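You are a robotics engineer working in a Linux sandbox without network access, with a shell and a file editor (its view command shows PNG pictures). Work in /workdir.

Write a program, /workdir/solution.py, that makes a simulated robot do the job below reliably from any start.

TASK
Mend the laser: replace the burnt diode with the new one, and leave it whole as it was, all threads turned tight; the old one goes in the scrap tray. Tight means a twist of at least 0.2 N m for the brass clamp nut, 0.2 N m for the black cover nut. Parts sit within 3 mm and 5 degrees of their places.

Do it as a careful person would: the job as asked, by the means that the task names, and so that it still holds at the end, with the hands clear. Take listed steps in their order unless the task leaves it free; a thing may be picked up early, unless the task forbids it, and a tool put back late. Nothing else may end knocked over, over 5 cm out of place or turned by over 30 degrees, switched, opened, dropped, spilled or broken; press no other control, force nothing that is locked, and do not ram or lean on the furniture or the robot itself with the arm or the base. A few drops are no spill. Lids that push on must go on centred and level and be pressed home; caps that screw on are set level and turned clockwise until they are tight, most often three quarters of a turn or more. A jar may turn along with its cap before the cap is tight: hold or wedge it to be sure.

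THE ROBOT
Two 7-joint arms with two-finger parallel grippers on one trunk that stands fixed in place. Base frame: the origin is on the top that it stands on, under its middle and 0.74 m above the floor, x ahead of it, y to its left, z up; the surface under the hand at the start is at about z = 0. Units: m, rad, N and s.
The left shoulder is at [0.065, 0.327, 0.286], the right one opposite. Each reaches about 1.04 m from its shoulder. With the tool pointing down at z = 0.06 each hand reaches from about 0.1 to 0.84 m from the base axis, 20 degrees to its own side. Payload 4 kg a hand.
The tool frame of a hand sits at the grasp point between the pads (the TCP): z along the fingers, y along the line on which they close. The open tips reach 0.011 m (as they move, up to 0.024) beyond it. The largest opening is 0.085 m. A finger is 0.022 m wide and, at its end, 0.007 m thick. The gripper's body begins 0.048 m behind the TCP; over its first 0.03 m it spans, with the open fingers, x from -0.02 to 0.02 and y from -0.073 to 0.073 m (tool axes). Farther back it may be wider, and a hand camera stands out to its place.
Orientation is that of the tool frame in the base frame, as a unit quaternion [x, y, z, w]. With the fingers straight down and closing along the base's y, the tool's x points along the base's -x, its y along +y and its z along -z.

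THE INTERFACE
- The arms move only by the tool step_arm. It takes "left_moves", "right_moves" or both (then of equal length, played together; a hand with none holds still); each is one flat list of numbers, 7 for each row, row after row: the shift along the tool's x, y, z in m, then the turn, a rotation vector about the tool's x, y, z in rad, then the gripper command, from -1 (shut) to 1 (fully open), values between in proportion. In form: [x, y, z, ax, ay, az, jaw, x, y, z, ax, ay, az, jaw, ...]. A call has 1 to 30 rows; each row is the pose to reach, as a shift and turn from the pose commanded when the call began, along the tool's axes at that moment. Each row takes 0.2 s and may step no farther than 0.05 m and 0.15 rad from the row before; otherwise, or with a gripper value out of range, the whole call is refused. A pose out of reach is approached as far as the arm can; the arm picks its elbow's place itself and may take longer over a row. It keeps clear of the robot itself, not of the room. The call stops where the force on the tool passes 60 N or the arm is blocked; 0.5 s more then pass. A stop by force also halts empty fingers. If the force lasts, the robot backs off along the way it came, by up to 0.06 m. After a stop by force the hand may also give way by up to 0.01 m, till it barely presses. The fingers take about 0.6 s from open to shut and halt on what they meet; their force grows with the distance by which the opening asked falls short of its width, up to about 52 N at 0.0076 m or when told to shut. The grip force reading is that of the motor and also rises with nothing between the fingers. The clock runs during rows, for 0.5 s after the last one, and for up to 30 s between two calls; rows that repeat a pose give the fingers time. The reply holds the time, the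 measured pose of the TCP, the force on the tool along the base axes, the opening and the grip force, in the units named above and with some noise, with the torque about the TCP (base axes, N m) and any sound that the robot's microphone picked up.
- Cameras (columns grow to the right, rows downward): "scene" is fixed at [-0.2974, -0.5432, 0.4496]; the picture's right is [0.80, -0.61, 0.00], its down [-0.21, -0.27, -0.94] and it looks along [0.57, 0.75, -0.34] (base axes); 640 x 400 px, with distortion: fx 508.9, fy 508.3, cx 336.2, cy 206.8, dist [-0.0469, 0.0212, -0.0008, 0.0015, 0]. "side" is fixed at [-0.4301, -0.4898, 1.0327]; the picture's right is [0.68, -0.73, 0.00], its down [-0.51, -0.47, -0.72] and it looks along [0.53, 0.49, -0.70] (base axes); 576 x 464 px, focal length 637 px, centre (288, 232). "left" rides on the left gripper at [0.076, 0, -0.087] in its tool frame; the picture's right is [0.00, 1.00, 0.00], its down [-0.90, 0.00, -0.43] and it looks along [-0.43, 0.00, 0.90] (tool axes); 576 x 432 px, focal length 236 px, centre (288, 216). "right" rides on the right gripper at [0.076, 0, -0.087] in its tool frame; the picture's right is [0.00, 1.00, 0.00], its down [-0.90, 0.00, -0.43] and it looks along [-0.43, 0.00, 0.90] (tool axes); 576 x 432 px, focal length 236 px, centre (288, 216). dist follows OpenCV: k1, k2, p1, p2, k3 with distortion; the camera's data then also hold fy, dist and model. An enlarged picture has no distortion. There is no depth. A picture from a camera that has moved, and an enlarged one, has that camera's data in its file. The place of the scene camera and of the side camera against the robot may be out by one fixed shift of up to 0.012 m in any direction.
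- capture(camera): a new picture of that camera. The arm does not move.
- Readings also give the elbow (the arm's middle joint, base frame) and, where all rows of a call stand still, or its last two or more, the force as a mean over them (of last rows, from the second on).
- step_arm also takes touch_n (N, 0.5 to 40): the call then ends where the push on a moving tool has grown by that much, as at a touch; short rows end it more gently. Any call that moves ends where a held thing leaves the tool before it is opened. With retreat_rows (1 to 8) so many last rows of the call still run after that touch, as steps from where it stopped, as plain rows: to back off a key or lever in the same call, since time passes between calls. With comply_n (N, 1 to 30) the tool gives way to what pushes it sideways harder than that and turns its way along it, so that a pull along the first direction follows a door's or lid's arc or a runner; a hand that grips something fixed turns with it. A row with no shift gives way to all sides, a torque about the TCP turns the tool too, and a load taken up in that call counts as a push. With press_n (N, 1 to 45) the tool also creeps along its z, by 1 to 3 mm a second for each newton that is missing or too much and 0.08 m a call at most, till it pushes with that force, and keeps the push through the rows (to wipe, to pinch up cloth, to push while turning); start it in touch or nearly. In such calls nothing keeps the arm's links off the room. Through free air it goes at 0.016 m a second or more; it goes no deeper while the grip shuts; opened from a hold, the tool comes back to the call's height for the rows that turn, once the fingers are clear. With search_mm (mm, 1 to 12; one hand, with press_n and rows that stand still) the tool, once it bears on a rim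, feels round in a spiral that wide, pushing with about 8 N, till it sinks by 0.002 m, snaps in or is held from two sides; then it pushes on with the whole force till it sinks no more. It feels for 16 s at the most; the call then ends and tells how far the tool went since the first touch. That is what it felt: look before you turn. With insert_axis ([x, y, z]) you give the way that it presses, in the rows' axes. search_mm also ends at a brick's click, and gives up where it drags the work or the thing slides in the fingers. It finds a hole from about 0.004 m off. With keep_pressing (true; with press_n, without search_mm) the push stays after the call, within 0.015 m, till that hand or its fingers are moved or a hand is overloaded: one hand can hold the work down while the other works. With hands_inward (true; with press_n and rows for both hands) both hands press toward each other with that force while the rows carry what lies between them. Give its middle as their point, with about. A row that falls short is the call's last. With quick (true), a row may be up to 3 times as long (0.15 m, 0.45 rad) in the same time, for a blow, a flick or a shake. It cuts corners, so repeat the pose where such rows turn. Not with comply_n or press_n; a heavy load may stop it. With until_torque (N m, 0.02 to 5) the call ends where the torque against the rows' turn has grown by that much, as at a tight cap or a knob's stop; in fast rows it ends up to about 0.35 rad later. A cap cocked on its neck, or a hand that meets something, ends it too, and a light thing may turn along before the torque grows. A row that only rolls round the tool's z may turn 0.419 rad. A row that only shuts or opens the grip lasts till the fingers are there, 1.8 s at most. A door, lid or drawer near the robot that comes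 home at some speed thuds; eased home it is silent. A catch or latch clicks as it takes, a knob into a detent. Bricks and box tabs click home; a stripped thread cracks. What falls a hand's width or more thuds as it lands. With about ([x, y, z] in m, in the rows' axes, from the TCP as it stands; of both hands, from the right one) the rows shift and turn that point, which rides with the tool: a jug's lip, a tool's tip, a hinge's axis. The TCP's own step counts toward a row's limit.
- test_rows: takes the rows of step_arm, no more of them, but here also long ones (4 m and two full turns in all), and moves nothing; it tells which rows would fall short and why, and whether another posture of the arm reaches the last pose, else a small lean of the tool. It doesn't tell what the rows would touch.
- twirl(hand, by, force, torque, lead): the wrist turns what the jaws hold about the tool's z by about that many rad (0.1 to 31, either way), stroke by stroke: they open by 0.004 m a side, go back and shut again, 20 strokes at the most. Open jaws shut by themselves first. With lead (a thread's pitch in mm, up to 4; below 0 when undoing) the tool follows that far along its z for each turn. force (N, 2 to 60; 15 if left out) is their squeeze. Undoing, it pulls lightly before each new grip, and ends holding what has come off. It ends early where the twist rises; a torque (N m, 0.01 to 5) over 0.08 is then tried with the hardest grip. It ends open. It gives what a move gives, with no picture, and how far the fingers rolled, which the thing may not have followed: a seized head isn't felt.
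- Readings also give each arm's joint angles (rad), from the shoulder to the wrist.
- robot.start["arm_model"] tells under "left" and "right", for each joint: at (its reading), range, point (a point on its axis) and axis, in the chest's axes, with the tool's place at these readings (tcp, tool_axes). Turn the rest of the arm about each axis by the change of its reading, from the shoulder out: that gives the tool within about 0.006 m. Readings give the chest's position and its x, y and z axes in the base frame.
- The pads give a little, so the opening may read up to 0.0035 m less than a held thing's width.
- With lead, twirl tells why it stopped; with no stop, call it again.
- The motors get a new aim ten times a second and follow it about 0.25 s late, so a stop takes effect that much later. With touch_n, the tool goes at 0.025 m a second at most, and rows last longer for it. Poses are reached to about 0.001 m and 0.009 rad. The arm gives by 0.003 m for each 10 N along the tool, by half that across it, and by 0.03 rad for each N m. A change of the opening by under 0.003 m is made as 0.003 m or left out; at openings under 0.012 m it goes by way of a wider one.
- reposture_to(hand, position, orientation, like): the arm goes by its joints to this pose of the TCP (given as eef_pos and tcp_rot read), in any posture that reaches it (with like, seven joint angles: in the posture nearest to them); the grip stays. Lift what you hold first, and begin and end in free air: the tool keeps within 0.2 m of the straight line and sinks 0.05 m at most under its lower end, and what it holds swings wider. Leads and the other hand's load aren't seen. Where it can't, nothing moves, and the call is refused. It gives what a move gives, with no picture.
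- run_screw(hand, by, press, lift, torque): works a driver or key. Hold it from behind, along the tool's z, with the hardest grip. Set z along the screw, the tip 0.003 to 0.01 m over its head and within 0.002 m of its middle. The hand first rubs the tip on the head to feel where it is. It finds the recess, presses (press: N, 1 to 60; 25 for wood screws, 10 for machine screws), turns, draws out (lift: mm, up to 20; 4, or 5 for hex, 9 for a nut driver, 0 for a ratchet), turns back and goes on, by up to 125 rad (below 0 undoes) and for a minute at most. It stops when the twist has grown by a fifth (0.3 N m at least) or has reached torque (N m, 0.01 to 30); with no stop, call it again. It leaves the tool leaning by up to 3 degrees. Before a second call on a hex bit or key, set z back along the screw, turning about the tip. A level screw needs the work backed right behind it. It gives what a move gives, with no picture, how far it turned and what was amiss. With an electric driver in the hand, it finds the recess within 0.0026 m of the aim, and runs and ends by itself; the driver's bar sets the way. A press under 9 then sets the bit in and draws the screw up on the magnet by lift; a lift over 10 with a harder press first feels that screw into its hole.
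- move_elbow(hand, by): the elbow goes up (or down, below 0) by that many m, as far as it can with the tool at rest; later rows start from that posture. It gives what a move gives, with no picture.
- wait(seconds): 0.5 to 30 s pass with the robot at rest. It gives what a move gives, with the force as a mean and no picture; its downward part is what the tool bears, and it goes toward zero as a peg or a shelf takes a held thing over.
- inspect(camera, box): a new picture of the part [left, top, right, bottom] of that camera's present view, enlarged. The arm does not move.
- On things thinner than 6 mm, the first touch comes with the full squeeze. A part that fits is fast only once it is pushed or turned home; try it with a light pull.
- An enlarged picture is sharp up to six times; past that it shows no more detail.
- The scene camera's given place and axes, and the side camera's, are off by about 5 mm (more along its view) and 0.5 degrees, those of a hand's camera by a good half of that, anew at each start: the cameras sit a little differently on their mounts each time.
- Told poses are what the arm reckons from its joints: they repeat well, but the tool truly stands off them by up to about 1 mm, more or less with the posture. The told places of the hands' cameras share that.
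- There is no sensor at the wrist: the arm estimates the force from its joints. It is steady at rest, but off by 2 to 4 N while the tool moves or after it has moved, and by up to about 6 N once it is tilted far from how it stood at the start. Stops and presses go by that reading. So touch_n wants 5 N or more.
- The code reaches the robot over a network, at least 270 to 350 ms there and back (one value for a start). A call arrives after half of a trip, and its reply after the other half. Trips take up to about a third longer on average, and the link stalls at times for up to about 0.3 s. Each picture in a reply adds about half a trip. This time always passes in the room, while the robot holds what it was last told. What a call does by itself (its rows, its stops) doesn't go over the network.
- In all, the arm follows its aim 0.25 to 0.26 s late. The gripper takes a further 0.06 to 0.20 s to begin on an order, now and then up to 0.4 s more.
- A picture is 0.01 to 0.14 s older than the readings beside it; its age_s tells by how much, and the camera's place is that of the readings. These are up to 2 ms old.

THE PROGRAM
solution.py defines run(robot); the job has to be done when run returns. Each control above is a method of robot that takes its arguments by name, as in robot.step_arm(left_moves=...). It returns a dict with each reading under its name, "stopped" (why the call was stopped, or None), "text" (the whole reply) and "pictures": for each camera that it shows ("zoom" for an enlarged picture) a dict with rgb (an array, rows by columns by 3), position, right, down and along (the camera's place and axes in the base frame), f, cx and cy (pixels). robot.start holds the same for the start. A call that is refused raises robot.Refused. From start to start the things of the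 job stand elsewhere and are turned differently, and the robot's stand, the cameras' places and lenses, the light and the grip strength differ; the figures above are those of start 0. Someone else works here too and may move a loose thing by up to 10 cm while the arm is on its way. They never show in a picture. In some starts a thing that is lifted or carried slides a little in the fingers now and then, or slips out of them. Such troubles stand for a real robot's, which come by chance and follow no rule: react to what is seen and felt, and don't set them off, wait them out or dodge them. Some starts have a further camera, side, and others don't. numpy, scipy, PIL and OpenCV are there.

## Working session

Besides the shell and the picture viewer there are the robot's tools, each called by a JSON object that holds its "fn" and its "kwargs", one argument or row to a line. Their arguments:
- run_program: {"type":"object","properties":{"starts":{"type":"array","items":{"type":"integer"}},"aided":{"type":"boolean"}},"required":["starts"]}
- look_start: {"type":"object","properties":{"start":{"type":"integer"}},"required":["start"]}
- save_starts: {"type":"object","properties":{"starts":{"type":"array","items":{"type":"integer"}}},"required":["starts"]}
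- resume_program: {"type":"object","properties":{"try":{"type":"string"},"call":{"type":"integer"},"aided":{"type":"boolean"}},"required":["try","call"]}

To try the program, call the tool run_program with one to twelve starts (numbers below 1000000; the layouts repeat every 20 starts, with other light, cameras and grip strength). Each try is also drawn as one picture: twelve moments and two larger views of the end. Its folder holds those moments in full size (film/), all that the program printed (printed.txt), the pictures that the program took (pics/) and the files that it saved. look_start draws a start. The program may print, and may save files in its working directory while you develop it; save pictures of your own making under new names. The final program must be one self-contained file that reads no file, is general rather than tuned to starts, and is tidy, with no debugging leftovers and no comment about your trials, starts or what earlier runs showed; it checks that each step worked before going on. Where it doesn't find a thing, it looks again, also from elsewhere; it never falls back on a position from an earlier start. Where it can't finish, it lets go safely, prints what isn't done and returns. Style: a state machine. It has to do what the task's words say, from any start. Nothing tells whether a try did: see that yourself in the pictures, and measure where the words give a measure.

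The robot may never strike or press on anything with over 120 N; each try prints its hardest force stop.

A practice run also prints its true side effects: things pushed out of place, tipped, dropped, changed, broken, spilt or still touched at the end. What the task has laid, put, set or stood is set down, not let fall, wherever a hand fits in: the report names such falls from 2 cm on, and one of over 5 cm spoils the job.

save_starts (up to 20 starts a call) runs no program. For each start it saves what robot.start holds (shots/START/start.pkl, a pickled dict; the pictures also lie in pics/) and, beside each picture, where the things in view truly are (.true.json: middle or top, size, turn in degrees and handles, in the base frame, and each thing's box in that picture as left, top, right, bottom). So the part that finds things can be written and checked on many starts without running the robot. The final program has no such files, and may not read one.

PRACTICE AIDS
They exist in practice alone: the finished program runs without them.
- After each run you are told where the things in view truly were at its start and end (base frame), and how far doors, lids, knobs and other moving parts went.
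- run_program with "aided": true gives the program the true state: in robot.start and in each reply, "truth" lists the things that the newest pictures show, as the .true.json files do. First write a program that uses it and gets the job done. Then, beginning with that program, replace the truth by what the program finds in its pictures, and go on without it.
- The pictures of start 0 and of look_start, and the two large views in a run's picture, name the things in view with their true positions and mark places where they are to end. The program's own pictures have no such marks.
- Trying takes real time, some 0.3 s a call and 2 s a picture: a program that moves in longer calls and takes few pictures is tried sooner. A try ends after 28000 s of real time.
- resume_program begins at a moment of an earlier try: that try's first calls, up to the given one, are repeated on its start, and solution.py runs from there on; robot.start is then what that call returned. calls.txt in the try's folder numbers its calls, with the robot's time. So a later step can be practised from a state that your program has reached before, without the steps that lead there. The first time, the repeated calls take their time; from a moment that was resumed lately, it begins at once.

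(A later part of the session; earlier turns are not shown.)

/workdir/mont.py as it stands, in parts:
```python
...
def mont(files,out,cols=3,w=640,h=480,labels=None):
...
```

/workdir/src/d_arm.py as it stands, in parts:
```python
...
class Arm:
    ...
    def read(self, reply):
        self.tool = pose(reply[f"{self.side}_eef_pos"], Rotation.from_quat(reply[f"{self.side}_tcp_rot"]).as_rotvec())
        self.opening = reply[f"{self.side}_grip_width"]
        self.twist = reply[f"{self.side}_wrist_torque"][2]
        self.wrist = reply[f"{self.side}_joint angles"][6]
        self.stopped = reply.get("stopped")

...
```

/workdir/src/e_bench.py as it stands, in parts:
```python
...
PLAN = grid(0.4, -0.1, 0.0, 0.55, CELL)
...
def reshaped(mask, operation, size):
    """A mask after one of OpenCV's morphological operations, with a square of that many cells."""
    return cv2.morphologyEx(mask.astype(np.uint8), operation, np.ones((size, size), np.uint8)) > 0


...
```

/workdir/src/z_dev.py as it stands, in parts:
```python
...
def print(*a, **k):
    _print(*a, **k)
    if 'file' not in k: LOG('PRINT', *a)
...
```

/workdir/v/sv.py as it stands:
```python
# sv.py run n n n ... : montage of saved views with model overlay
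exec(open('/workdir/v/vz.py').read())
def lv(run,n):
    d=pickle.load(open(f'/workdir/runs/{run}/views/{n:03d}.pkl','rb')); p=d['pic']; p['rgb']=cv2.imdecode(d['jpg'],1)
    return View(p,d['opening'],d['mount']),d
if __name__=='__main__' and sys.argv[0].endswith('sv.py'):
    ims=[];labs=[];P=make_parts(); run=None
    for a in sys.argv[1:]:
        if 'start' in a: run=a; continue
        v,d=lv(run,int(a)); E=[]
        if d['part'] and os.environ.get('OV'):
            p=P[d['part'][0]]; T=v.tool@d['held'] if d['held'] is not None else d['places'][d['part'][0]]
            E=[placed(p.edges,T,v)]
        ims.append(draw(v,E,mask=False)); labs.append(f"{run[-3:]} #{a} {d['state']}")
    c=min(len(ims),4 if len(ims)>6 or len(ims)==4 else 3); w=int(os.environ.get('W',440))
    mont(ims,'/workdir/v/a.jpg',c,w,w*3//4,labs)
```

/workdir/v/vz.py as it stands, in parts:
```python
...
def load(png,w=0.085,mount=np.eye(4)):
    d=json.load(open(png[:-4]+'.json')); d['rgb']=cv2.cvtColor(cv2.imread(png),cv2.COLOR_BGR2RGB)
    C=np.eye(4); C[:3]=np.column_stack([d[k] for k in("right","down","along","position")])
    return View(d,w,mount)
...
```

{"fn": "run_program", "kwargs": {
  "starts": [0,4,5,8,9,14],
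  "aided": true
}}

```text
start 0: the program ran to its end; ended at 1584 s after 900 calls; force stops 0; side effects: none; picture: runs/027_start0/film.png
truly, at the start (base frame, m): diode middle [0.314, -0.091, 0.008], turned -100.0 degrees; red laser cover middle [0.21, 0.12, 0.07], turned -90.0 degrees; black cover nut middle [0.21, 0.188, 0.11], turned -90.0 degrees; black cover nut middle [0.21, 0.052, 0.11], turned -90.0 degrees; scrap tray top [0.14, -0.095, 0.004], turned 117.0 degrees; laser leaflet middle [0.481, 0.195, 0.133], turned -95.0 degrees; diode keeper middle [0.346, -0.158, 0.01], turned -57.0 degrees; scrap tray middle [0.14, -0.095, 0.013], turned -63.0 degrees
truly, at the end (base frame, m): diode middle [0.228, 0.137, 0.042], turned -90.0 degrees; red laser cover middle [0.21, 0.12, 0.069], turned -90.0 degrees; black cover nut middle [0.21, 0.188, 0.11], turned -98.0 degrees; black cover nut middle [0.21, 0.052, 0.11], turned -93.0 degrees; burnt diode middle [0.146, -0.089, 0.012], turned 71.0 degrees; scrap tray top [0.14, -0.095, 0.004], turned 117.0 degrees; scrap tray middle [0.14, -0.095, 0.013], turned -63.0 degrees; laser leaflet middle [0.481, 0.195, 0.133], turned -95.0 degrees; diode keeper middle [0.346, -0.158, 0.01], turned -57.0 degrees
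the laser is mended
time 1583.8 calls 900 pics 74 cpu 30

start 4: the program ran to its end; ended at 1249 s after 728 calls; force stops 11, the hardest at 60 N; side effects: none; picture: runs/027_start4/film.png
truly, at the start (base frame, m): diode middle [0.264, 0.217, 0.008], turned 101.0 degrees; red laser cover middle [0.16, 0.17, 0.07], turned -90.0 degrees; black cover nut middle [0.16, 0.238, 0.11], turned -90.0 degrees; black cover nut middle [0.16, 0.102, 0.11], turned -90.0 degrees; scrap tray top [0.119, -0.073, 0.004], turned 97.0 degrees; laser leaflet middle [0.419, 0.09, 0.133], turned -91.0 degrees; diode keeper middle [0.25, -0.065, 0.01], turned -90.0 degrees; scrap tray middle [0.119, -0.073, 0.013], turned -83.0 degrees
truly, at the end (base frame, m): diode middle [0.178, 0.187, 0.042], turned -90.0 degrees; green clamp bar middle [0.152, 0.186, 0.054], turned -90.0 degrees; copper heat shield middle [0.459, -0.35, 0.042], turned -90.0 degrees; red laser cover middle [0.325, -0.33, 0.056], turned -90.0 degrees; brass clamp nut middle [0.538, -0.309, 0.008], turned 45.0 degrees; black cover nut middle [0.359, -0.195, 0.008], turned 151.0 degrees; black cover nut middle [0.304, -0.195, 0.008], turned -42.0 degrees; burnt diode middle [0.119, -0.065, 0.012], turned 77.0 degrees; scrap tray top [0.119, -0.073, 0.004], turned 97.0 degrees; laser leaflet middle [0.421, 0.091, 0.133], turned -90.0 degrees
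grasp: the new diode is no longer there
grasp: stopped in row 3 (right hand): the force on the tool passed its limit at 60 N (the readings are from after the stop); the commanded pose is now the measured one
grasp: the brass clamp nut is not in the fingers
find: stopped in row 5 (right hand): the force on the tool passed its limit at 60 N (the readings are from after the stop); the commanded pose is now the measured one
find: stopped in row 5 (right hand): the force on the tool passed its limit at 60 N (the readings are from after the stop); the commanded pose is now the measured one
find: stopped in row 5 (right hand): the force on the tool passed its limit at 60 N (the readings are from after the stop); the commanded pose is now the measured one
find: stopped in row 5 (right hand): the force on the tool passed its limit at 60 N (the readings are from after the stop); the commanded pose is now the measured one
find: stopped in row 5 (right hand): the force on the tool passed its limit at 60 N (the readings are from after the stop); the commanded pose is now the measured one
find: stopped in row 5 (right hand): the force on the tool passed its limit at 60 N (the readings are from after the stop); the commanded pose is now the measured one
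find: stopped in row 5 (right hand): the force on the tool passed its limit at 60 N (the readings are from after the stop); the commanded pose is now the measured one
find: stopped in row 5 (right hand): the force on the tool passed its limit at 60 N (the readings are from after the stop); the commanded pose is now the measured one
find: stopped in row 5 (right hand): the force on the tool passed its limit at 60 N (the readings are from after the stop); the commanded pose is now the measured one
find: stopped in row 5 (right hand): the force on the tool passed its limit at 60 N (the readings are from after the stop); the commanded pose is now the measured one
not done: put on the brass clamp nut
not done: put on the heat shield
not done: put on the red cover
not done: put on the black cover nut
not done: put on the black cover nut
time 1248.5 calls 728 pics 83 cpu 95

start 5: the program ran to its end; ended at 1564 s after 908 calls; force stops 0; side effects: none; picture: runs/027_start5/film.png
truly, at the start (base frame, m): diode middle [0.229, -0.14, 0.008], turned 33.0 degrees; red laser cover middle [0.26, 0.12, 0.07], turned -90.0 degrees; black cover nut middle [0.26, 0.188, 0.11], turned -90.0 degrees; black cover nut middle [0.26, 0.052, 0.11], turned -90.0 degrees; scrap tray top [0.11, -0.183, 0.004], turned 126.0 degrees; laser leaflet middle [0.486, 0.154, 0.133], turned -88.0 degrees; diode keeper middle [0.35, -0.115, 0.01], turned -90.0 degrees
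truly, at the end (base frame, m): diode middle [0.278, 0.137, 0.042], turned -90.0 degrees; red laser cover middle [0.26, 0.12, 0.069], turned -90.0 degrees; black cover nut middle [0.26, 0.188, 0.11], turned -89.0 degrees; black cover nut middle [0.26, 0.052, 0.11], turned -95.0 degrees; burnt diode middle [0.112, -0.174, 0.012], turned 72.0 degrees; scrap tray top [0.11, -0.183, 0.004], turned 126.0 degrees; laser leaflet middle [0.486, 0.154, 0.133], turned -88.0 degrees; diode keeper middle [0.35, -0.115, 0.01], turned -90.0 degrees; scrap tray middle [0.11, -0.183, 0.013], turned -54.0 degrees
lift: the clamp bar is not in the fingers
the laser is mended
time 1563.7 calls 908 pics 79 cpu 46

start 8: the program ran to its end; ended at 1550 s after 883 calls; force stops 0; side effects: none; picture: runs/027_start8/film.png
truly, at the start (base frame, m): diode middle [0.329, -0.135, 0.012], turned -82.0 degrees; red laser cover middle [0.21, 0.17, 0.07], turned -90.0 degrees; black cover nut middle [0.21, 0.238, 0.11], turned -90.0 degrees; black cover nut middle [0.21, 0.102, 0.11], turned -90.0 degrees; scrap tray top [0.045, -0.154, 0.004], turned 115.0 degrees; laser leaflet middle [0.464, 0.234, 0.133], turned -98.0 degrees; diode keeper middle [0.333, -0.068, 0.01], turned -66.0 degrees
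truly, at the end (base frame, m): diode middle [0.228, 0.187, 0.042], turned -90.0 degrees; red laser cover middle [0.21, 0.171, 0.069], turned -90.0 degrees; black cover nut middle [0.21, 0.238, 0.11], turned -91.0 degrees; black cover nut middle [0.21, 0.102, 0.11], turned -99.0 degrees; burnt diode middle [0.042, -0.144, 0.012], turned 95.0 degrees; scrap tray top [0.045, -0.154, 0.004], turned 115.0 degrees; laser leaflet middle [0.464, 0.234, 0.133], turned -98.0 degrees; diode keeper middle [0.333, -0.068, 0.01], turned -66.0 degrees; scrap tray middle [0.045, -0.154, 0.013], turned -65.0 degrees
the laser is mended
time 1549.7 calls 883 pics 79 cpu 41

start 9: the program ran to its end; ended at 1678 s after 928 calls; force stops 0; side effects: none; picture: runs/027_start9/film.png
truly, at the start (base frame, m): diode middle [0.438, 0.013, 0.008], turned 94.0 degrees; red laser cover middle [0.31, 0.17, 0.07], turned -90.0 degrees; black cover nut middle [0.31, 0.238, 0.11], turned -90.0 degrees; black cover nut middle [0.31, 0.102, 0.11], turned -90.0 degrees; scrap tray top [0.265, -0.145, 0.004], turned 94.0 degrees; diode keeper middle [0.4, -0.065, 0.01], turned -90.0 degrees; laser leaflet middle [0.582, 0.13, 0.133], turned -86.0 degrees; scrap tray middle [0.265, -0.145, 0.013], turned -86.0 degrees
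truly, at the end (base frame, m): diode middle [0.328, 0.187, 0.042], turned -90.0 degrees; red laser cover middle [0.31, 0.17, 0.07], turned -90.0 degrees; black cover nut middle [0.31, 0.238, 0.11], turned -82.0 degrees; black cover nut middle [0.31, 0.102, 0.11], turned -93.0 degrees; burnt diode middle [0.267, -0.134, 0.012], turned 42.0 degrees; scrap tray top [0.265, -0.145, 0.004], turned 94.0 degrees; laser leaflet middle [0.582, 0.13, 0.133], turned -86.0 degrees; diode keeper middle [0.4, -0.065, 0.01], turned -90.0 degrees; scrap tray middle [0.265, -0.145, 0.013], turned -86.0 degrees
lift: the brass clamp nut is not in the fingers
the laser is mended
time 1677.4 calls 928 pics 79 cpu 36

start 14: the program ran to its end; ended at 1517 s after 871 calls; force stops 0; side effects: none; picture: runs/027_start14/film.png
truly, at the start (base frame, m): diode middle [0.295, -0.025, 0.008], turned -23.0 degrees; red laser cover middle [0.26, 0.12, 0.07], turned -90.0 degrees; black cover nut middle [0.26, 0.188, 0.11], turned -90.0 degrees; black cover nut middle [0.26, 0.052, 0.11], turned -90.0 degrees; scrap tray top [0.116, -0.112, 0.004], turned 83.0 degrees; diode keeper middle [0.35, -0.115, 0.01], turned -90.0 degrees; laser leaflet middle [0.503, 0.192, 0.133], turned -97.0 degrees; scrap tray middle [0.116, -0.112, 0.013], turned -97.0 degrees
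truly, at the end (base frame, m): diode middle [0.277, 0.137, 0.042], turned -90.0 degrees; red laser cover middle [0.261, 0.12, 0.07], turned -90.0 degrees; black cover nut middle [0.26, 0.188, 0.11], turned -83.0 degrees; black cover nut middle [0.26, 0.052, 0.11], turned -96.0 degrees; burnt diode middle [0.119, -0.105, 0.012], turned 75.0 degrees; scrap tray top [0.117, -0.112, 0.004], turned 83.0 degrees; laser leaflet middle [0.503, 0.192, 0.133], turned -97.0 degrees; diode keeper middle [0.35, -0.115, 0.01], turned -90.0 degrees; scrap tray middle [0.117, -0.112, 0.013], turned -97.0 degrees
the laser is mended
time 1517.2 calls 871 pics 74 cpu 30
```

```bash
cd /workdir; n=$(grep -n "FIND new diode" runs/027_start4/log.txt | head -1 | cut -d: -f1); tail -n +$n runs/027_start4/log.txt | grep -v "roll \|pull \|NEXT" | sed -e 's/black cover nut/BNUT/;s/brass clamp nut/YNUT/;s/ truth / T/;s/, /,/g;s/ at (/ (/' | cut -c1-210 | head -120
```

```text
[484 846] FIND new diode (121.6,-59.7,66.8|y76.5 t155.2) w 0.0243
[487 852]   see#40 new diode (263.9,217.9,7.5|y-168.9 t0.0)  [0.94] T[0.264,0.217,0.008] 101.0 0
[487 852] GRASP new diode (265.1,218.2,158.8|y101.0 t179.6) w 0.0243
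[487 852]   standing (264.0,217.8,7.9|y-168.9 t0.0) moved [ 0.0341 -0.1438  0.4886] [0.93]
[488 852]     test row 2,3 (row 2: joint 6,7 at its end (1 is at the shoulder); short by 0.004 m and 0.262 rad; another posture of the arm reaches the last po
[489 852]     test row 2,3 (row 2: joint 6,7 at its end (1 is at the shoulder); short by 0.004 m and 0.262 rad; another posture of the arm reaches the last po
[490 852]   grip (264.0,217.8,26.0|y-78.9 t180.0) lean -0 w 0.0156 o 0.0246 mountable False put 0.00 5.0s
[495 870]   see#41 new diode None guess (264.0,217.8,7.9|y-168.9 t0.0)  [0.86,0.17,0.86,0.17] T[0.264,0.217,0.008] 101.0 0
[495 870] PRINT grasp: the new diode is no longer there
[497 875] FIND new diode (264.5,217.6,165.8|y-78.7 t179.7) w 0.0243
[501 877]   locate#[43] new diode (263.8,217.2,7.4|y-169.0 t0.2) up [ 0. -0.  1.] mid [263.8 217.2   7.4] max 0.89 3.1s T[0.264,0.217,0.008] 101.0 0
[507 890]   locate#[44,45] new diode (264.0,217.6,8.0|y-169.0 t0.3) up [ 0.   -0.01  1.  ] mid [264.  217.6   8. ] max 0.87 7.6s T[0.264,0.217,0.008] 101.0 0
[507 890] GRASP new diode (264.1,217.2,160.0|y-10.3 t179.7) w 0.0243
[507 890]   standing (264.1,217.5,7.9|y-169.0 t0.0) moved [ 0.105  -0.0881 -0.0892] [0.77]
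[508 890]     test row 4,5 (row 4: joint 6,7 at its end (1 is at the shoulder); short by 0.002 m and 0.314 rad; another posture of the arm reaches the last po
[509 890]     test row 4,5 (row 4: joint 6,7 at its end (1 is at the shoulder); short by 0.002 m and 0.314 rad; another posture of the arm reaches the last po
[510 890]   grip (262.8,224.3,26.0|y-79.0 t180.0) lean -0 w 0.0156 o 0.0246 mountable False put 0.00 7.3s
[514 918]   see#46 new diode None guess (264.1,217.5,7.9|y-169.0 t0.0)  [0.85,0.15,0.85,0.19] T[0.264,0.217,0.008] 101.0 0
[514 918]   standing (264.1,217.5,7.9|y-169.0 t0.0) moved [-0.0017 -0.001   0.    ] [0.77]
[519 926] LIFT new diode (262.4,224.2,25.8|y-78.8 t179.6) w 0.016
[520 929] PARK new diode (262.5,224.7,66.2|y-78.8 t179.6) w 0.016
[524 936]   held#47 new diode change(0.3,-0.0,0.4|y-0.1 t0.0) vs nominal(-0.3,-3.7,2.1|y179.9 t25.2) [0.82] w 0.016
[532 947]   sink -0.5 lateral [0.1826 0.1017] [-0.6,-0.8,3.7]
[534 950]   set_down (255.0,-145.0,0.0|y180.0 t0.0) True sure True tool (254.9,-138.1,60.0|y-89.7 t179.9) place (255.2,-144.9,7.7|y-179.8 t0.0) q [0.021,0.737,-1.084,2.368,1.114,0.724,-0.386]
[534 950] FIND new diode (254.9,-138.1,60.0|y-89.7 t179.9) w 0.0239
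[538 959]   see#48 new diode (257.9,-144.2,7.1|y-179.7 t0.0)  [0.99] T[0.257,-0.145,0.008] 90.0 16
[538 959] GRASP new diode (255.6,-144.6,159.5|y90.3 t179.5) w 0.0239
[538 959]   standing (257.9,-144.4,7.9|y-179.7 t0.0) moved [ 0.0092 -0.2594  0.8207] [0.99]
[539 959]   grip (257.8,-139.6,28.9|y90.3 t155.0) lean 25 w 0.0156 o 0.0240 mountable True put 0.13 0.0s
[543 965]   see#49 new diode (258.0,-144.1,7.3|y-179.6 t0.1)  [0.97] T[0.257,-0.145,0.008] 90.0 16
[543 965]   standing (258.0,-144.1,7.9|y-179.7 t0.0) moved [ 0.0138 -0.0748  0.6666] [0.95]
[549 974] LIFT new diode (258.0,-139.4,28.7|y90.2 t155.0) w 0.0156
[550 976] FIT new diode (258.4,-139.2,49.2|y90.2 t155.0) w 0.0156
[553 984]   held#50 new diode change(-0.4,0.0,-0.6|y0.2 t0.0) vs nominal(-0.4,-0.1,-0.5|y0.2 t0.0) [0.97] w 0.0156
[556 990]   held#51 new diode change(0.1,-0.0,-0.1|y0.3 t0.0) vs nominal(-0.3,-0.1,-0.6|y0.5 t0.0) [0.98] w 0.0156
[571 1007]   sink 0.2 lateral [0.3242 0.5632] [0.7,-0.3,3.0]
[573 1010] CHECK new diode (177.0,182.7,98.1|y-90.5 t155.3) w 0.0243
[574 1010]   see#52 new diode (177.3,188.1,43.8|y-0.5 t0.0) off(0.5,1.1,1.8|y-0.4 t0.0) [0.85] T[0.178,0.187,0.042] -90.0 15
[574 1010] FIND clamp bar (177.0,182.7,98.1|y-90.5 t155.3) w 0.0243
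[578 1018]   see#53 clamp bar (437.2,-215.5,-8.0|y-179.8 t0.0)  [0.85] T[0.437,-0.216,0.005] 90.0 0
[578 1018] GRASP clamp bar (437.6,-214.6,160.0|y-179.1 t179.8) w 0.0243
[578 1018]   standing (436.0,-215.6,3.0|y-179.7 t5.3) moved [-1.2731 -0.137  10.9354] [0.89,0.89]
[579 1018]   grip (448.3,-215.2,27.9|y-179.7 t174.7) lean -5 w 0.0157 o 0.0230 mountable True put 0.00 0.0s
[583 1023]   see#54 clamp bar (439.5,-214.5,-1.5|y-179.7 t0.0)  [0.7,0.18,0.95] T[0.437,-0.216,0.005] 90.0 0
[583 1023]   standing (440.6,-214.6,0.0|y-179.9 t0.0) moved [ 1.0842 -0.085   1.5477] [0.93]
[587 1030] LIFT clamp bar (453.2,-213.7,26.0|y-179.4 t174.8) w 0.016
[588 1033] FIT clamp bar (452.8,-214.3,54.0|y-179.5 t174.8) w 0.016
[591 1043]   held#55 clamp bar change(-0.4,-0.4,0.8|y-0.0 t5.6) vs nominal(-0.1,-0.4,-0.1|y-0.0 t5.6) [0.76,0.66,0.76,0.72,0.69,0.72,0.9] w 0.0156
[594 1049]   held#56 clamp bar change(-0.0,-0.0,0.0|y-0.0 t0.0) vs nominal(-0.1,-0.4,-0.1|y-0.1 t5.7) [0.94] w 0.0156
[613 1070]   sink 1.5 lateral [-0.7809 -0.1185] [0.4,0.3,3.3]
[615 1074] CHECK clamp bar (135.0,186.6,111.0|y0.2 t174.2) w 0.0236
[616 1074]   see#57 clamp bar (148.7,187.1,50.1|y0.4 t0.8) off(-0.2,0.5,0.1|y0.5 t0.8) [0.96] T[0.152,0.186,0.054] -90.0 1
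[616 1074] FIND YNUT (135.0,186.6,111.0|y0.2 t174.2) w 0.0236
[620 1083]   see#58 YNUT (505.0,-214.3,0.9|y0.1 t0.7)  [0.96] T[0.505,-0.215,0.008] 45.0 0
[620 1083] GRASP YNUT (504.0,-215.4,158.8|y-90.2 t179.8) w 0.0236
[620 1083]   standing (505.1,-214.7,0.0|y0.1 t0.0) moved [ 0.0607 -0.3379 -0.8746] [0.94]
[621 1083]   grip (505.1,-214.7,28.5|y-135.0 t180.0) lean -0 w 0.0256 o 0.0350 mountable True put 0.00 0.0s
[624 1089]     stop stopped in row 3 (right hand): the force on the tool passed its limit  [0.5054,-0.214,0.1363] [0.5,-1.3,-0.3] [0.39,0.17,0.25]
[624 1089] PRINT grasp: stopped in row 3 (right hand): the force on the tool passed its limit at 60 N (the readings are from after the stop); the commanded pose is now the measured one
[626 1092] FIND YNUT (504.9,-213.8,165.6|y-134.8 t178.7) w 0.0357
[630 1095]   locate#[60] YNUT (504.2,-220.4,-6.1|y67.7 t14.6) up [-0.25 -0.04  0.97] mid [ 504.6 -218.6    1.1] max 0.99 1.4s T[0.505,-0.215,0.008] 45.0 0
[636 1106]   locate#[61,62] YNUT (505.7,-214.6,0.3|y87.1 t2.1) up [-0.   -0.04  1.  ] mid [ 505.4 -214.6    7.8] max 0.95 4.3s T[0.505,-0.215,0.008] 45.0 0
[636 1106] GRASP YNUT (504.5,-218.7,160.3|y-9.8 t179.8) w 0.0357
[636 1106]   standing (505.6,-214.9,0.0|y87.1 t0.0) moved [-0.1014 -0.2674 -0.3467] [0.95]
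[637 1106]   grip (505.6,-214.9,28.5|y-45.0 t180.0) lean -0 w 0.0256 o 0.0350 mountable True put 0.00 0.1s
[641 1119]   see#63 YNUT None guess (505.6,-214.9,0.0|y87.1 t0.0)  [0.01,0.01,0.01,0.01] 
[641 1119]   standing (505.6,-214.9,0.0|y87.1 t0.0) moved [0.0037 0.0012 0.    ] [0.95]
[645 1126] PRINT grasp: the YNUT is not in the fingers
[647 1131] FIND YNUT (505.0,-215.3,165.2|y-45.3 t179.9) w 0.0
[651 1134]   locate#[65] YNUT (538.8,-308.4,0.6|y0.0 t1.3) up [0.01 0.02 1.  ] mid [ 538.8 -308.6    8.1] max 0.96 1.6s T[0.538,-0.309,0.008] 45.0 0
[653 1141]     stop stopped in row 5 (right hand): the force on the tool passed its limit  [0.5229,-0.2822,0.1827] [-0.7,-0.6,0.4] [0.11,0.21,0.05]
[653 1141] PRINT find: stopped in row 5 (right hand): the force on the tool passed its limit at 60 N (the readings are from after the stop); the commanded pose is now the measured one
[655 1144] FIND YNUT (522.6,-282.0,183.0|y-98.4 t177.6) w 0.0
[659 1146]   locate#[67] YNUT (539.0,-308.6,0.3|y0.0 t1.4) up [0.02 0.02 1.  ] mid [ 538.8 -308.7    7.8] max 0.93 1.7s T[0.538,-0.309,0.008] 45.0 0
[661 1154]     stop stopped in row 5 (right hand): the force on the tool passed its limit  [0.5225,-0.2838,0.1797] [-0.4,-0.3,0.4] [0.1,0.14,0.2]
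[661 1154] PRINT find: stopped in row 5 (right hand): the force on the tool passed its limit at 60 N (the readings are from after the stop); the commanded pose is now the measured one
[663 1156] FIND YNUT (522.5,-282.8,180.0|y-98.5 t177.7) w 0.0
[667 1158]   locate#[69] YNUT (539.1,-308.3,1.1|y0.0 t1.5) up [0.01 0.02 1.  ] mid [ 539.  -308.5    8.6] max 0.95 1.6s T[0.538,-0.309,0.008] 45.0 0
[669 1165]     stop stopped in row 5 (right hand): the force on the tool passed its limit  [0.5216,-0.2758,0.1869] [-0.3,-0.4,-0.4] [0.3,0.1,0.13]
[669 1165] PRINT find: stopped in row 5 (right hand): the force on the tool passed its limit at 60 N (the readings are from after the stop); the commanded pose is now the measured one
[671 1167] FIND YNUT (521.4,-275.3,187.3|y-99.2 t178.6) w 0.0
[675 1169]   locate#[71] YNUT (538.9,-308.0,0.9|y0.0 t1.2) up [0.   0.02 1.  ] mid [ 538.9 -308.2    8.4] max 0.98 1.5s T[0.538,-0.309,0.008] 45.0 0
[677 1176]     stop stopped in row 5 (right hand): the force on the tool passed its limit  [0.522,-0.2822,0.1813] [-0.4,0.4,-0.4] [0.09,0.17,0.17]
[677 1176] PRINT find: stopped in row 5 (right hand): the force on the tool passed its limit at 60 N (the readings are from after the stop); the commanded pose is now the measured one
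[679 1178] FIND YNUT (522.3,-281.3,181.5|y-98.7 t177.8) w 0.0
[683 1181]   locate#[73] YNUT (538.9,-308.5,0.7|y0.0 t1.1) up [0.   0.02 1.  ] mid [ 538.9 -308.6    8.2] max 0.95 1.5s T[0.538,-0.309,0.008] 45.0 0
[685 1188]     stop stopped in row 5 (right hand): the force on the tool passed its limit  [0.5236,-0.2869,0.1778] [0.2,0.7,1.2] [0.24,0.35,0.12]
[685 1188] PRINT find: stopped in row 5 (right hand): the force on the tool passed its limit at 60 N (the readings are from after the stop); the commanded pose is now the measured one
[687 1190] FIND YNUT (523.6,-286.1,178.9|y-97.7 t176.8) w 0.0
[691 1192]   locate#[75] YNUT (538.7,-308.0,1.2|y0.0 t1.3) up [0.   0.02 1.  ] mid [ 538.7 -308.2    8.7] max 0.96 1.5s T[0.538,-0.309,0.008] 45.0 0
[693 1199]     stop stopped in row 5 (right hand): the force on the tool passed its limit  [0.5212,-0.2736,0.1898] [0.2,-0.9,-1.0] [0.14,0.25,0.17]
[693 1199] PRINT find: stopped in row 5 (right hand): the force on the tool passed its limit at 60 N (the readings are from after the stop); the commanded pose is now the measured one
[695 1201] FIND YNUT (521.4,-273.3,190.2|y-98.5 t178.5) w 0.0
[699 1203]   locate#[77] YNUT (538.9,-308.2,1.0|y0.0 t1.3) up [0.01 0.02 1.  ] mid [ 538.8 -308.4    8.5] max 0.95 1.6s T[0.538,-0.309,0.008] 45.0 0
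[701 1210]     stop stopped in row 5 (right hand): the force on the tool passed its limit  [0.5216,-0.2764,0.1867] [1.0,0.5,-0.2] [0.11,0.27,0.15]
[701 1210] PRINT find: stopped in row 5 (right hand): the force on the tool passed its limit at 60 N (the readings are from after the stop); the commanded pose is now the measured one
[703 1213] FIND YNUT (521.5,-275.7,186.4|y-98.9 t178.5) w 0.0
[707 1215]   locate#[79] YNUT (539.0,-308.5,0.7|y0.0 t1.3) up [0.01 0.02 1.  ] mid [ 538.9 -308.7    8.2] max 0.94 1.8s T[0.538,-0.309,0.008] 45.0 0
[709 1222]     stop stopped in row 5 (right hand): the force on the tool passed its limit  [0.523,-0.2788,0.1853] [0.5,0.4,1.1] [0.05,0.27,0.14]
[709 1222] PRINT find: stopped in row 5 (right hand): the force on the tool passed its limit at 60 N (the readings are from after the stop); the commanded pose is now the measured one
[711 1224] FIND YNUT (522.3,-278.3,185.3|y-98.8 t177.7) w 0.0
[715 1226]   locate#[81] YNUT (538.9,-308.4,0.4|y0.0 t1.3) up [0.01 0.02 1.  ] mid [ 538.9 -308.5    7.9] max 0.93 1.6s T[0.538,-0.309,0.008] 45.0 0
[717 1233]     stop stopped in row 5 (right hand): the force on the tool passed its limit  [0.5227,-0.2844,0.1806] [0.4,-0.6,0.0] [0.25,0.24,-0.11]
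[717 1233] PRINT find: stopped in row 5 (right hand): the force on the tool passed its limit at 60 N (the readings are from after the stop); the commanded pose is now the measured one
[719 1235] FIND YNUT (522.9,-283.3,180.4|y-98.2 t177.5) w 0.0
[723 1238]   locate#[83] YNUT (538.8,-308.3,0.7|y0.0 t1.4) up [0.01 0.02 1.  ] mid [ 538.8 -308.5    8.2] max 0.95 1.5s T[0.538,-0.309,0.008] 45.0 0
[725 1244]     stop stopped in row 5 (right hand): the force on the tool passed its limit  [0.5218,-0.273,0.1902] [0.3,-0.2,-1.5] [0.02,0.3,0.21]
[725 1244] PRINT find: stopped in row 5 (right hand): the force on the tool passed its limit at 60 N (the readings are from after the stop); the commanded pose is now the measured one
[728 1248] PRINT not done: put on the YNUT
[728 1248] PRINT not done: put on the heat shield
[728 1248] PRINT not done: put on the red cover
[728 1248] PRINT not done: put on the BNUT
[728 1248] PRINT not done: put on the BNUT
[728 1248] PRINT time 1248.5 calls 728 pics 83 cpu 95
```

View /workdir/runs/027_start4/film.png

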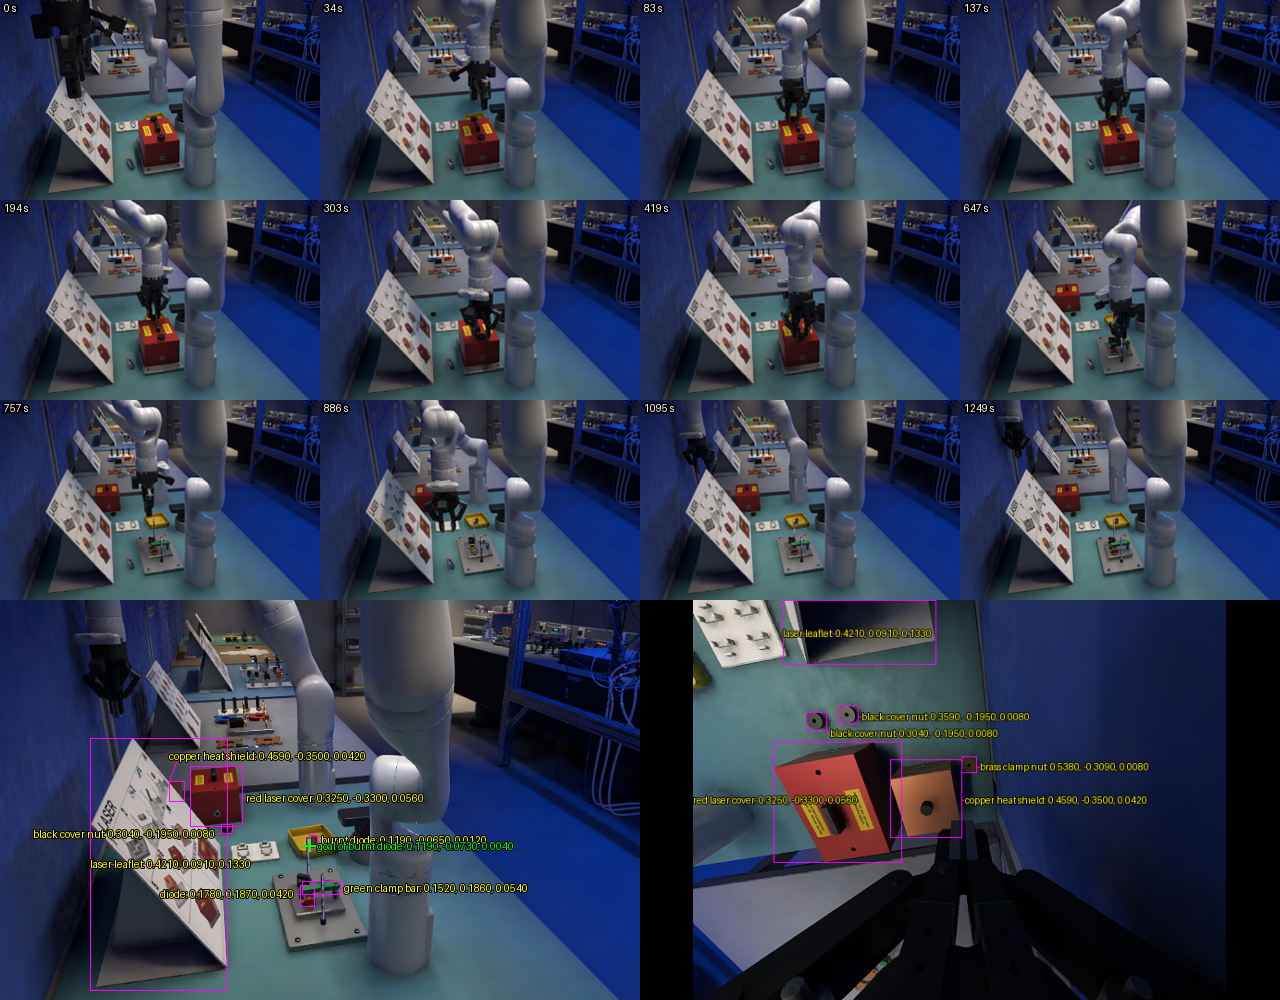

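```bash
cd /workdir; cat > v/t12.py <<'EOF'
exec(open('/workdir/v/sv.py').read())
ims=[];labs=[]
for run in sorted(glob.glob('runs/02[67]_start*')):
    f=[s for s in sorted(glob.glob(run+'/states/*')) if 'next' in s][0]
    name,snap,*_=pickle.load(open(f,'rb')); b=snap['bench']['bare']; L=snap['laser']
    xs=np.where(b,PLAN[...,0],-1).max(axis=1); xs=xs[xs>0]
    o=reshaped(b,cv2.MORPH_OPEN,5); xo=np.where(o,PLAN[...,0],-1).max(axis=1); xo=xo[xo>0]
    print(run,'L',L[:2,3].round(3),'edge pct',np.percentile(xs,[50,75,90,100]).round(3),'opened',np.percentile(xo,[50,75,90,100]).round(3))
    im=np.dstack([b*255,b*200+snap['bench']['taken']*50,snap['bench']['taken']*160]).astype(np.uint8).transpose(1,0,2)[::-1,::-1].copy(); ims.append(im); labs.append(run[5:])
mont(ims,'/workdir/v/b.jpg',4,440,440,labs)
last=None
for f in sorted(glob.glob('runs/027_start4/views/*.pkl')):
    d=pickle.load(open(f,'rb')); t=[(t.get('centre'),t.get('yaw')) for t in d['truth'] if 'leaflet' in t['name']]
    if t and t!=last: print(f[-7:],d['state'],d['part'],t); last=t
    elif t: print(f[-7:-4],end=' ')
EOF
python3 v/t12.py; OV=1 python3 v/sv.py 027_start4 41 46 53 54
```

```text
runs/026_start10 L [0.261 0.12 ] edge pct [0.615 0.68  0.68  0.68 ] opened [0.61  0.675 0.68  0.68 ]
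runs/026_start2 L [0.21 0.22] edge pct [0.625 0.63  0.63  0.635] opened [0.625 0.63  0.63  0.63 ]
runs/027_start0 L [0.21 0.12] edge pct [0.625 0.625 0.625 0.63 ] opened [0.625 0.625 0.625 0.63 ]
runs/027_start14 L [0.26 0.12] edge pct [0.67  0.675 0.675 0.675] opened [0.67  0.675 0.675 0.675]
runs/027_start4 L [0.16  0.171] edge pct [0.542 0.58  0.58  0.58 ] opened [0.545 0.58  0.58  0.58 ]
runs/027_start5 L [0.26 0.12] edge pct [0.655 0.675 0.675 0.71 ] opened [0.66  0.67  0.675 0.675]
runs/027_start8 L [0.21 0.17] edge pct [0.62  0.625 0.625 0.68 ] opened [0.62  0.62  0.625 0.625]
runs/027_start9 L [0.31 0.17] edge pct [0.63 0.73 0.73 0.73] opened [0.625 0.73  0.73  0.73 ]
001.pkl calibrate [] [([0.419, 0.09, 0.133], -91.0)]
002 003 004 005 006 007 008 009 011 012 013 014 015 016 017 018 019 020 021 022 023 024 025 026 027 028 029 030 031 032 033 034 035 036 037 038 039 040 041 042 043 044 045 046 047 048 049 050 051 052 053 054 055 056 057 058.pkl find ['brass_nut'] [([0.421, 0.091, 0.133], -90.0)]
059 060 061 062 063 064 065 066 067 068 069 070 071 072 073 074 075 076 077 078 079 080 081 082 083 
```

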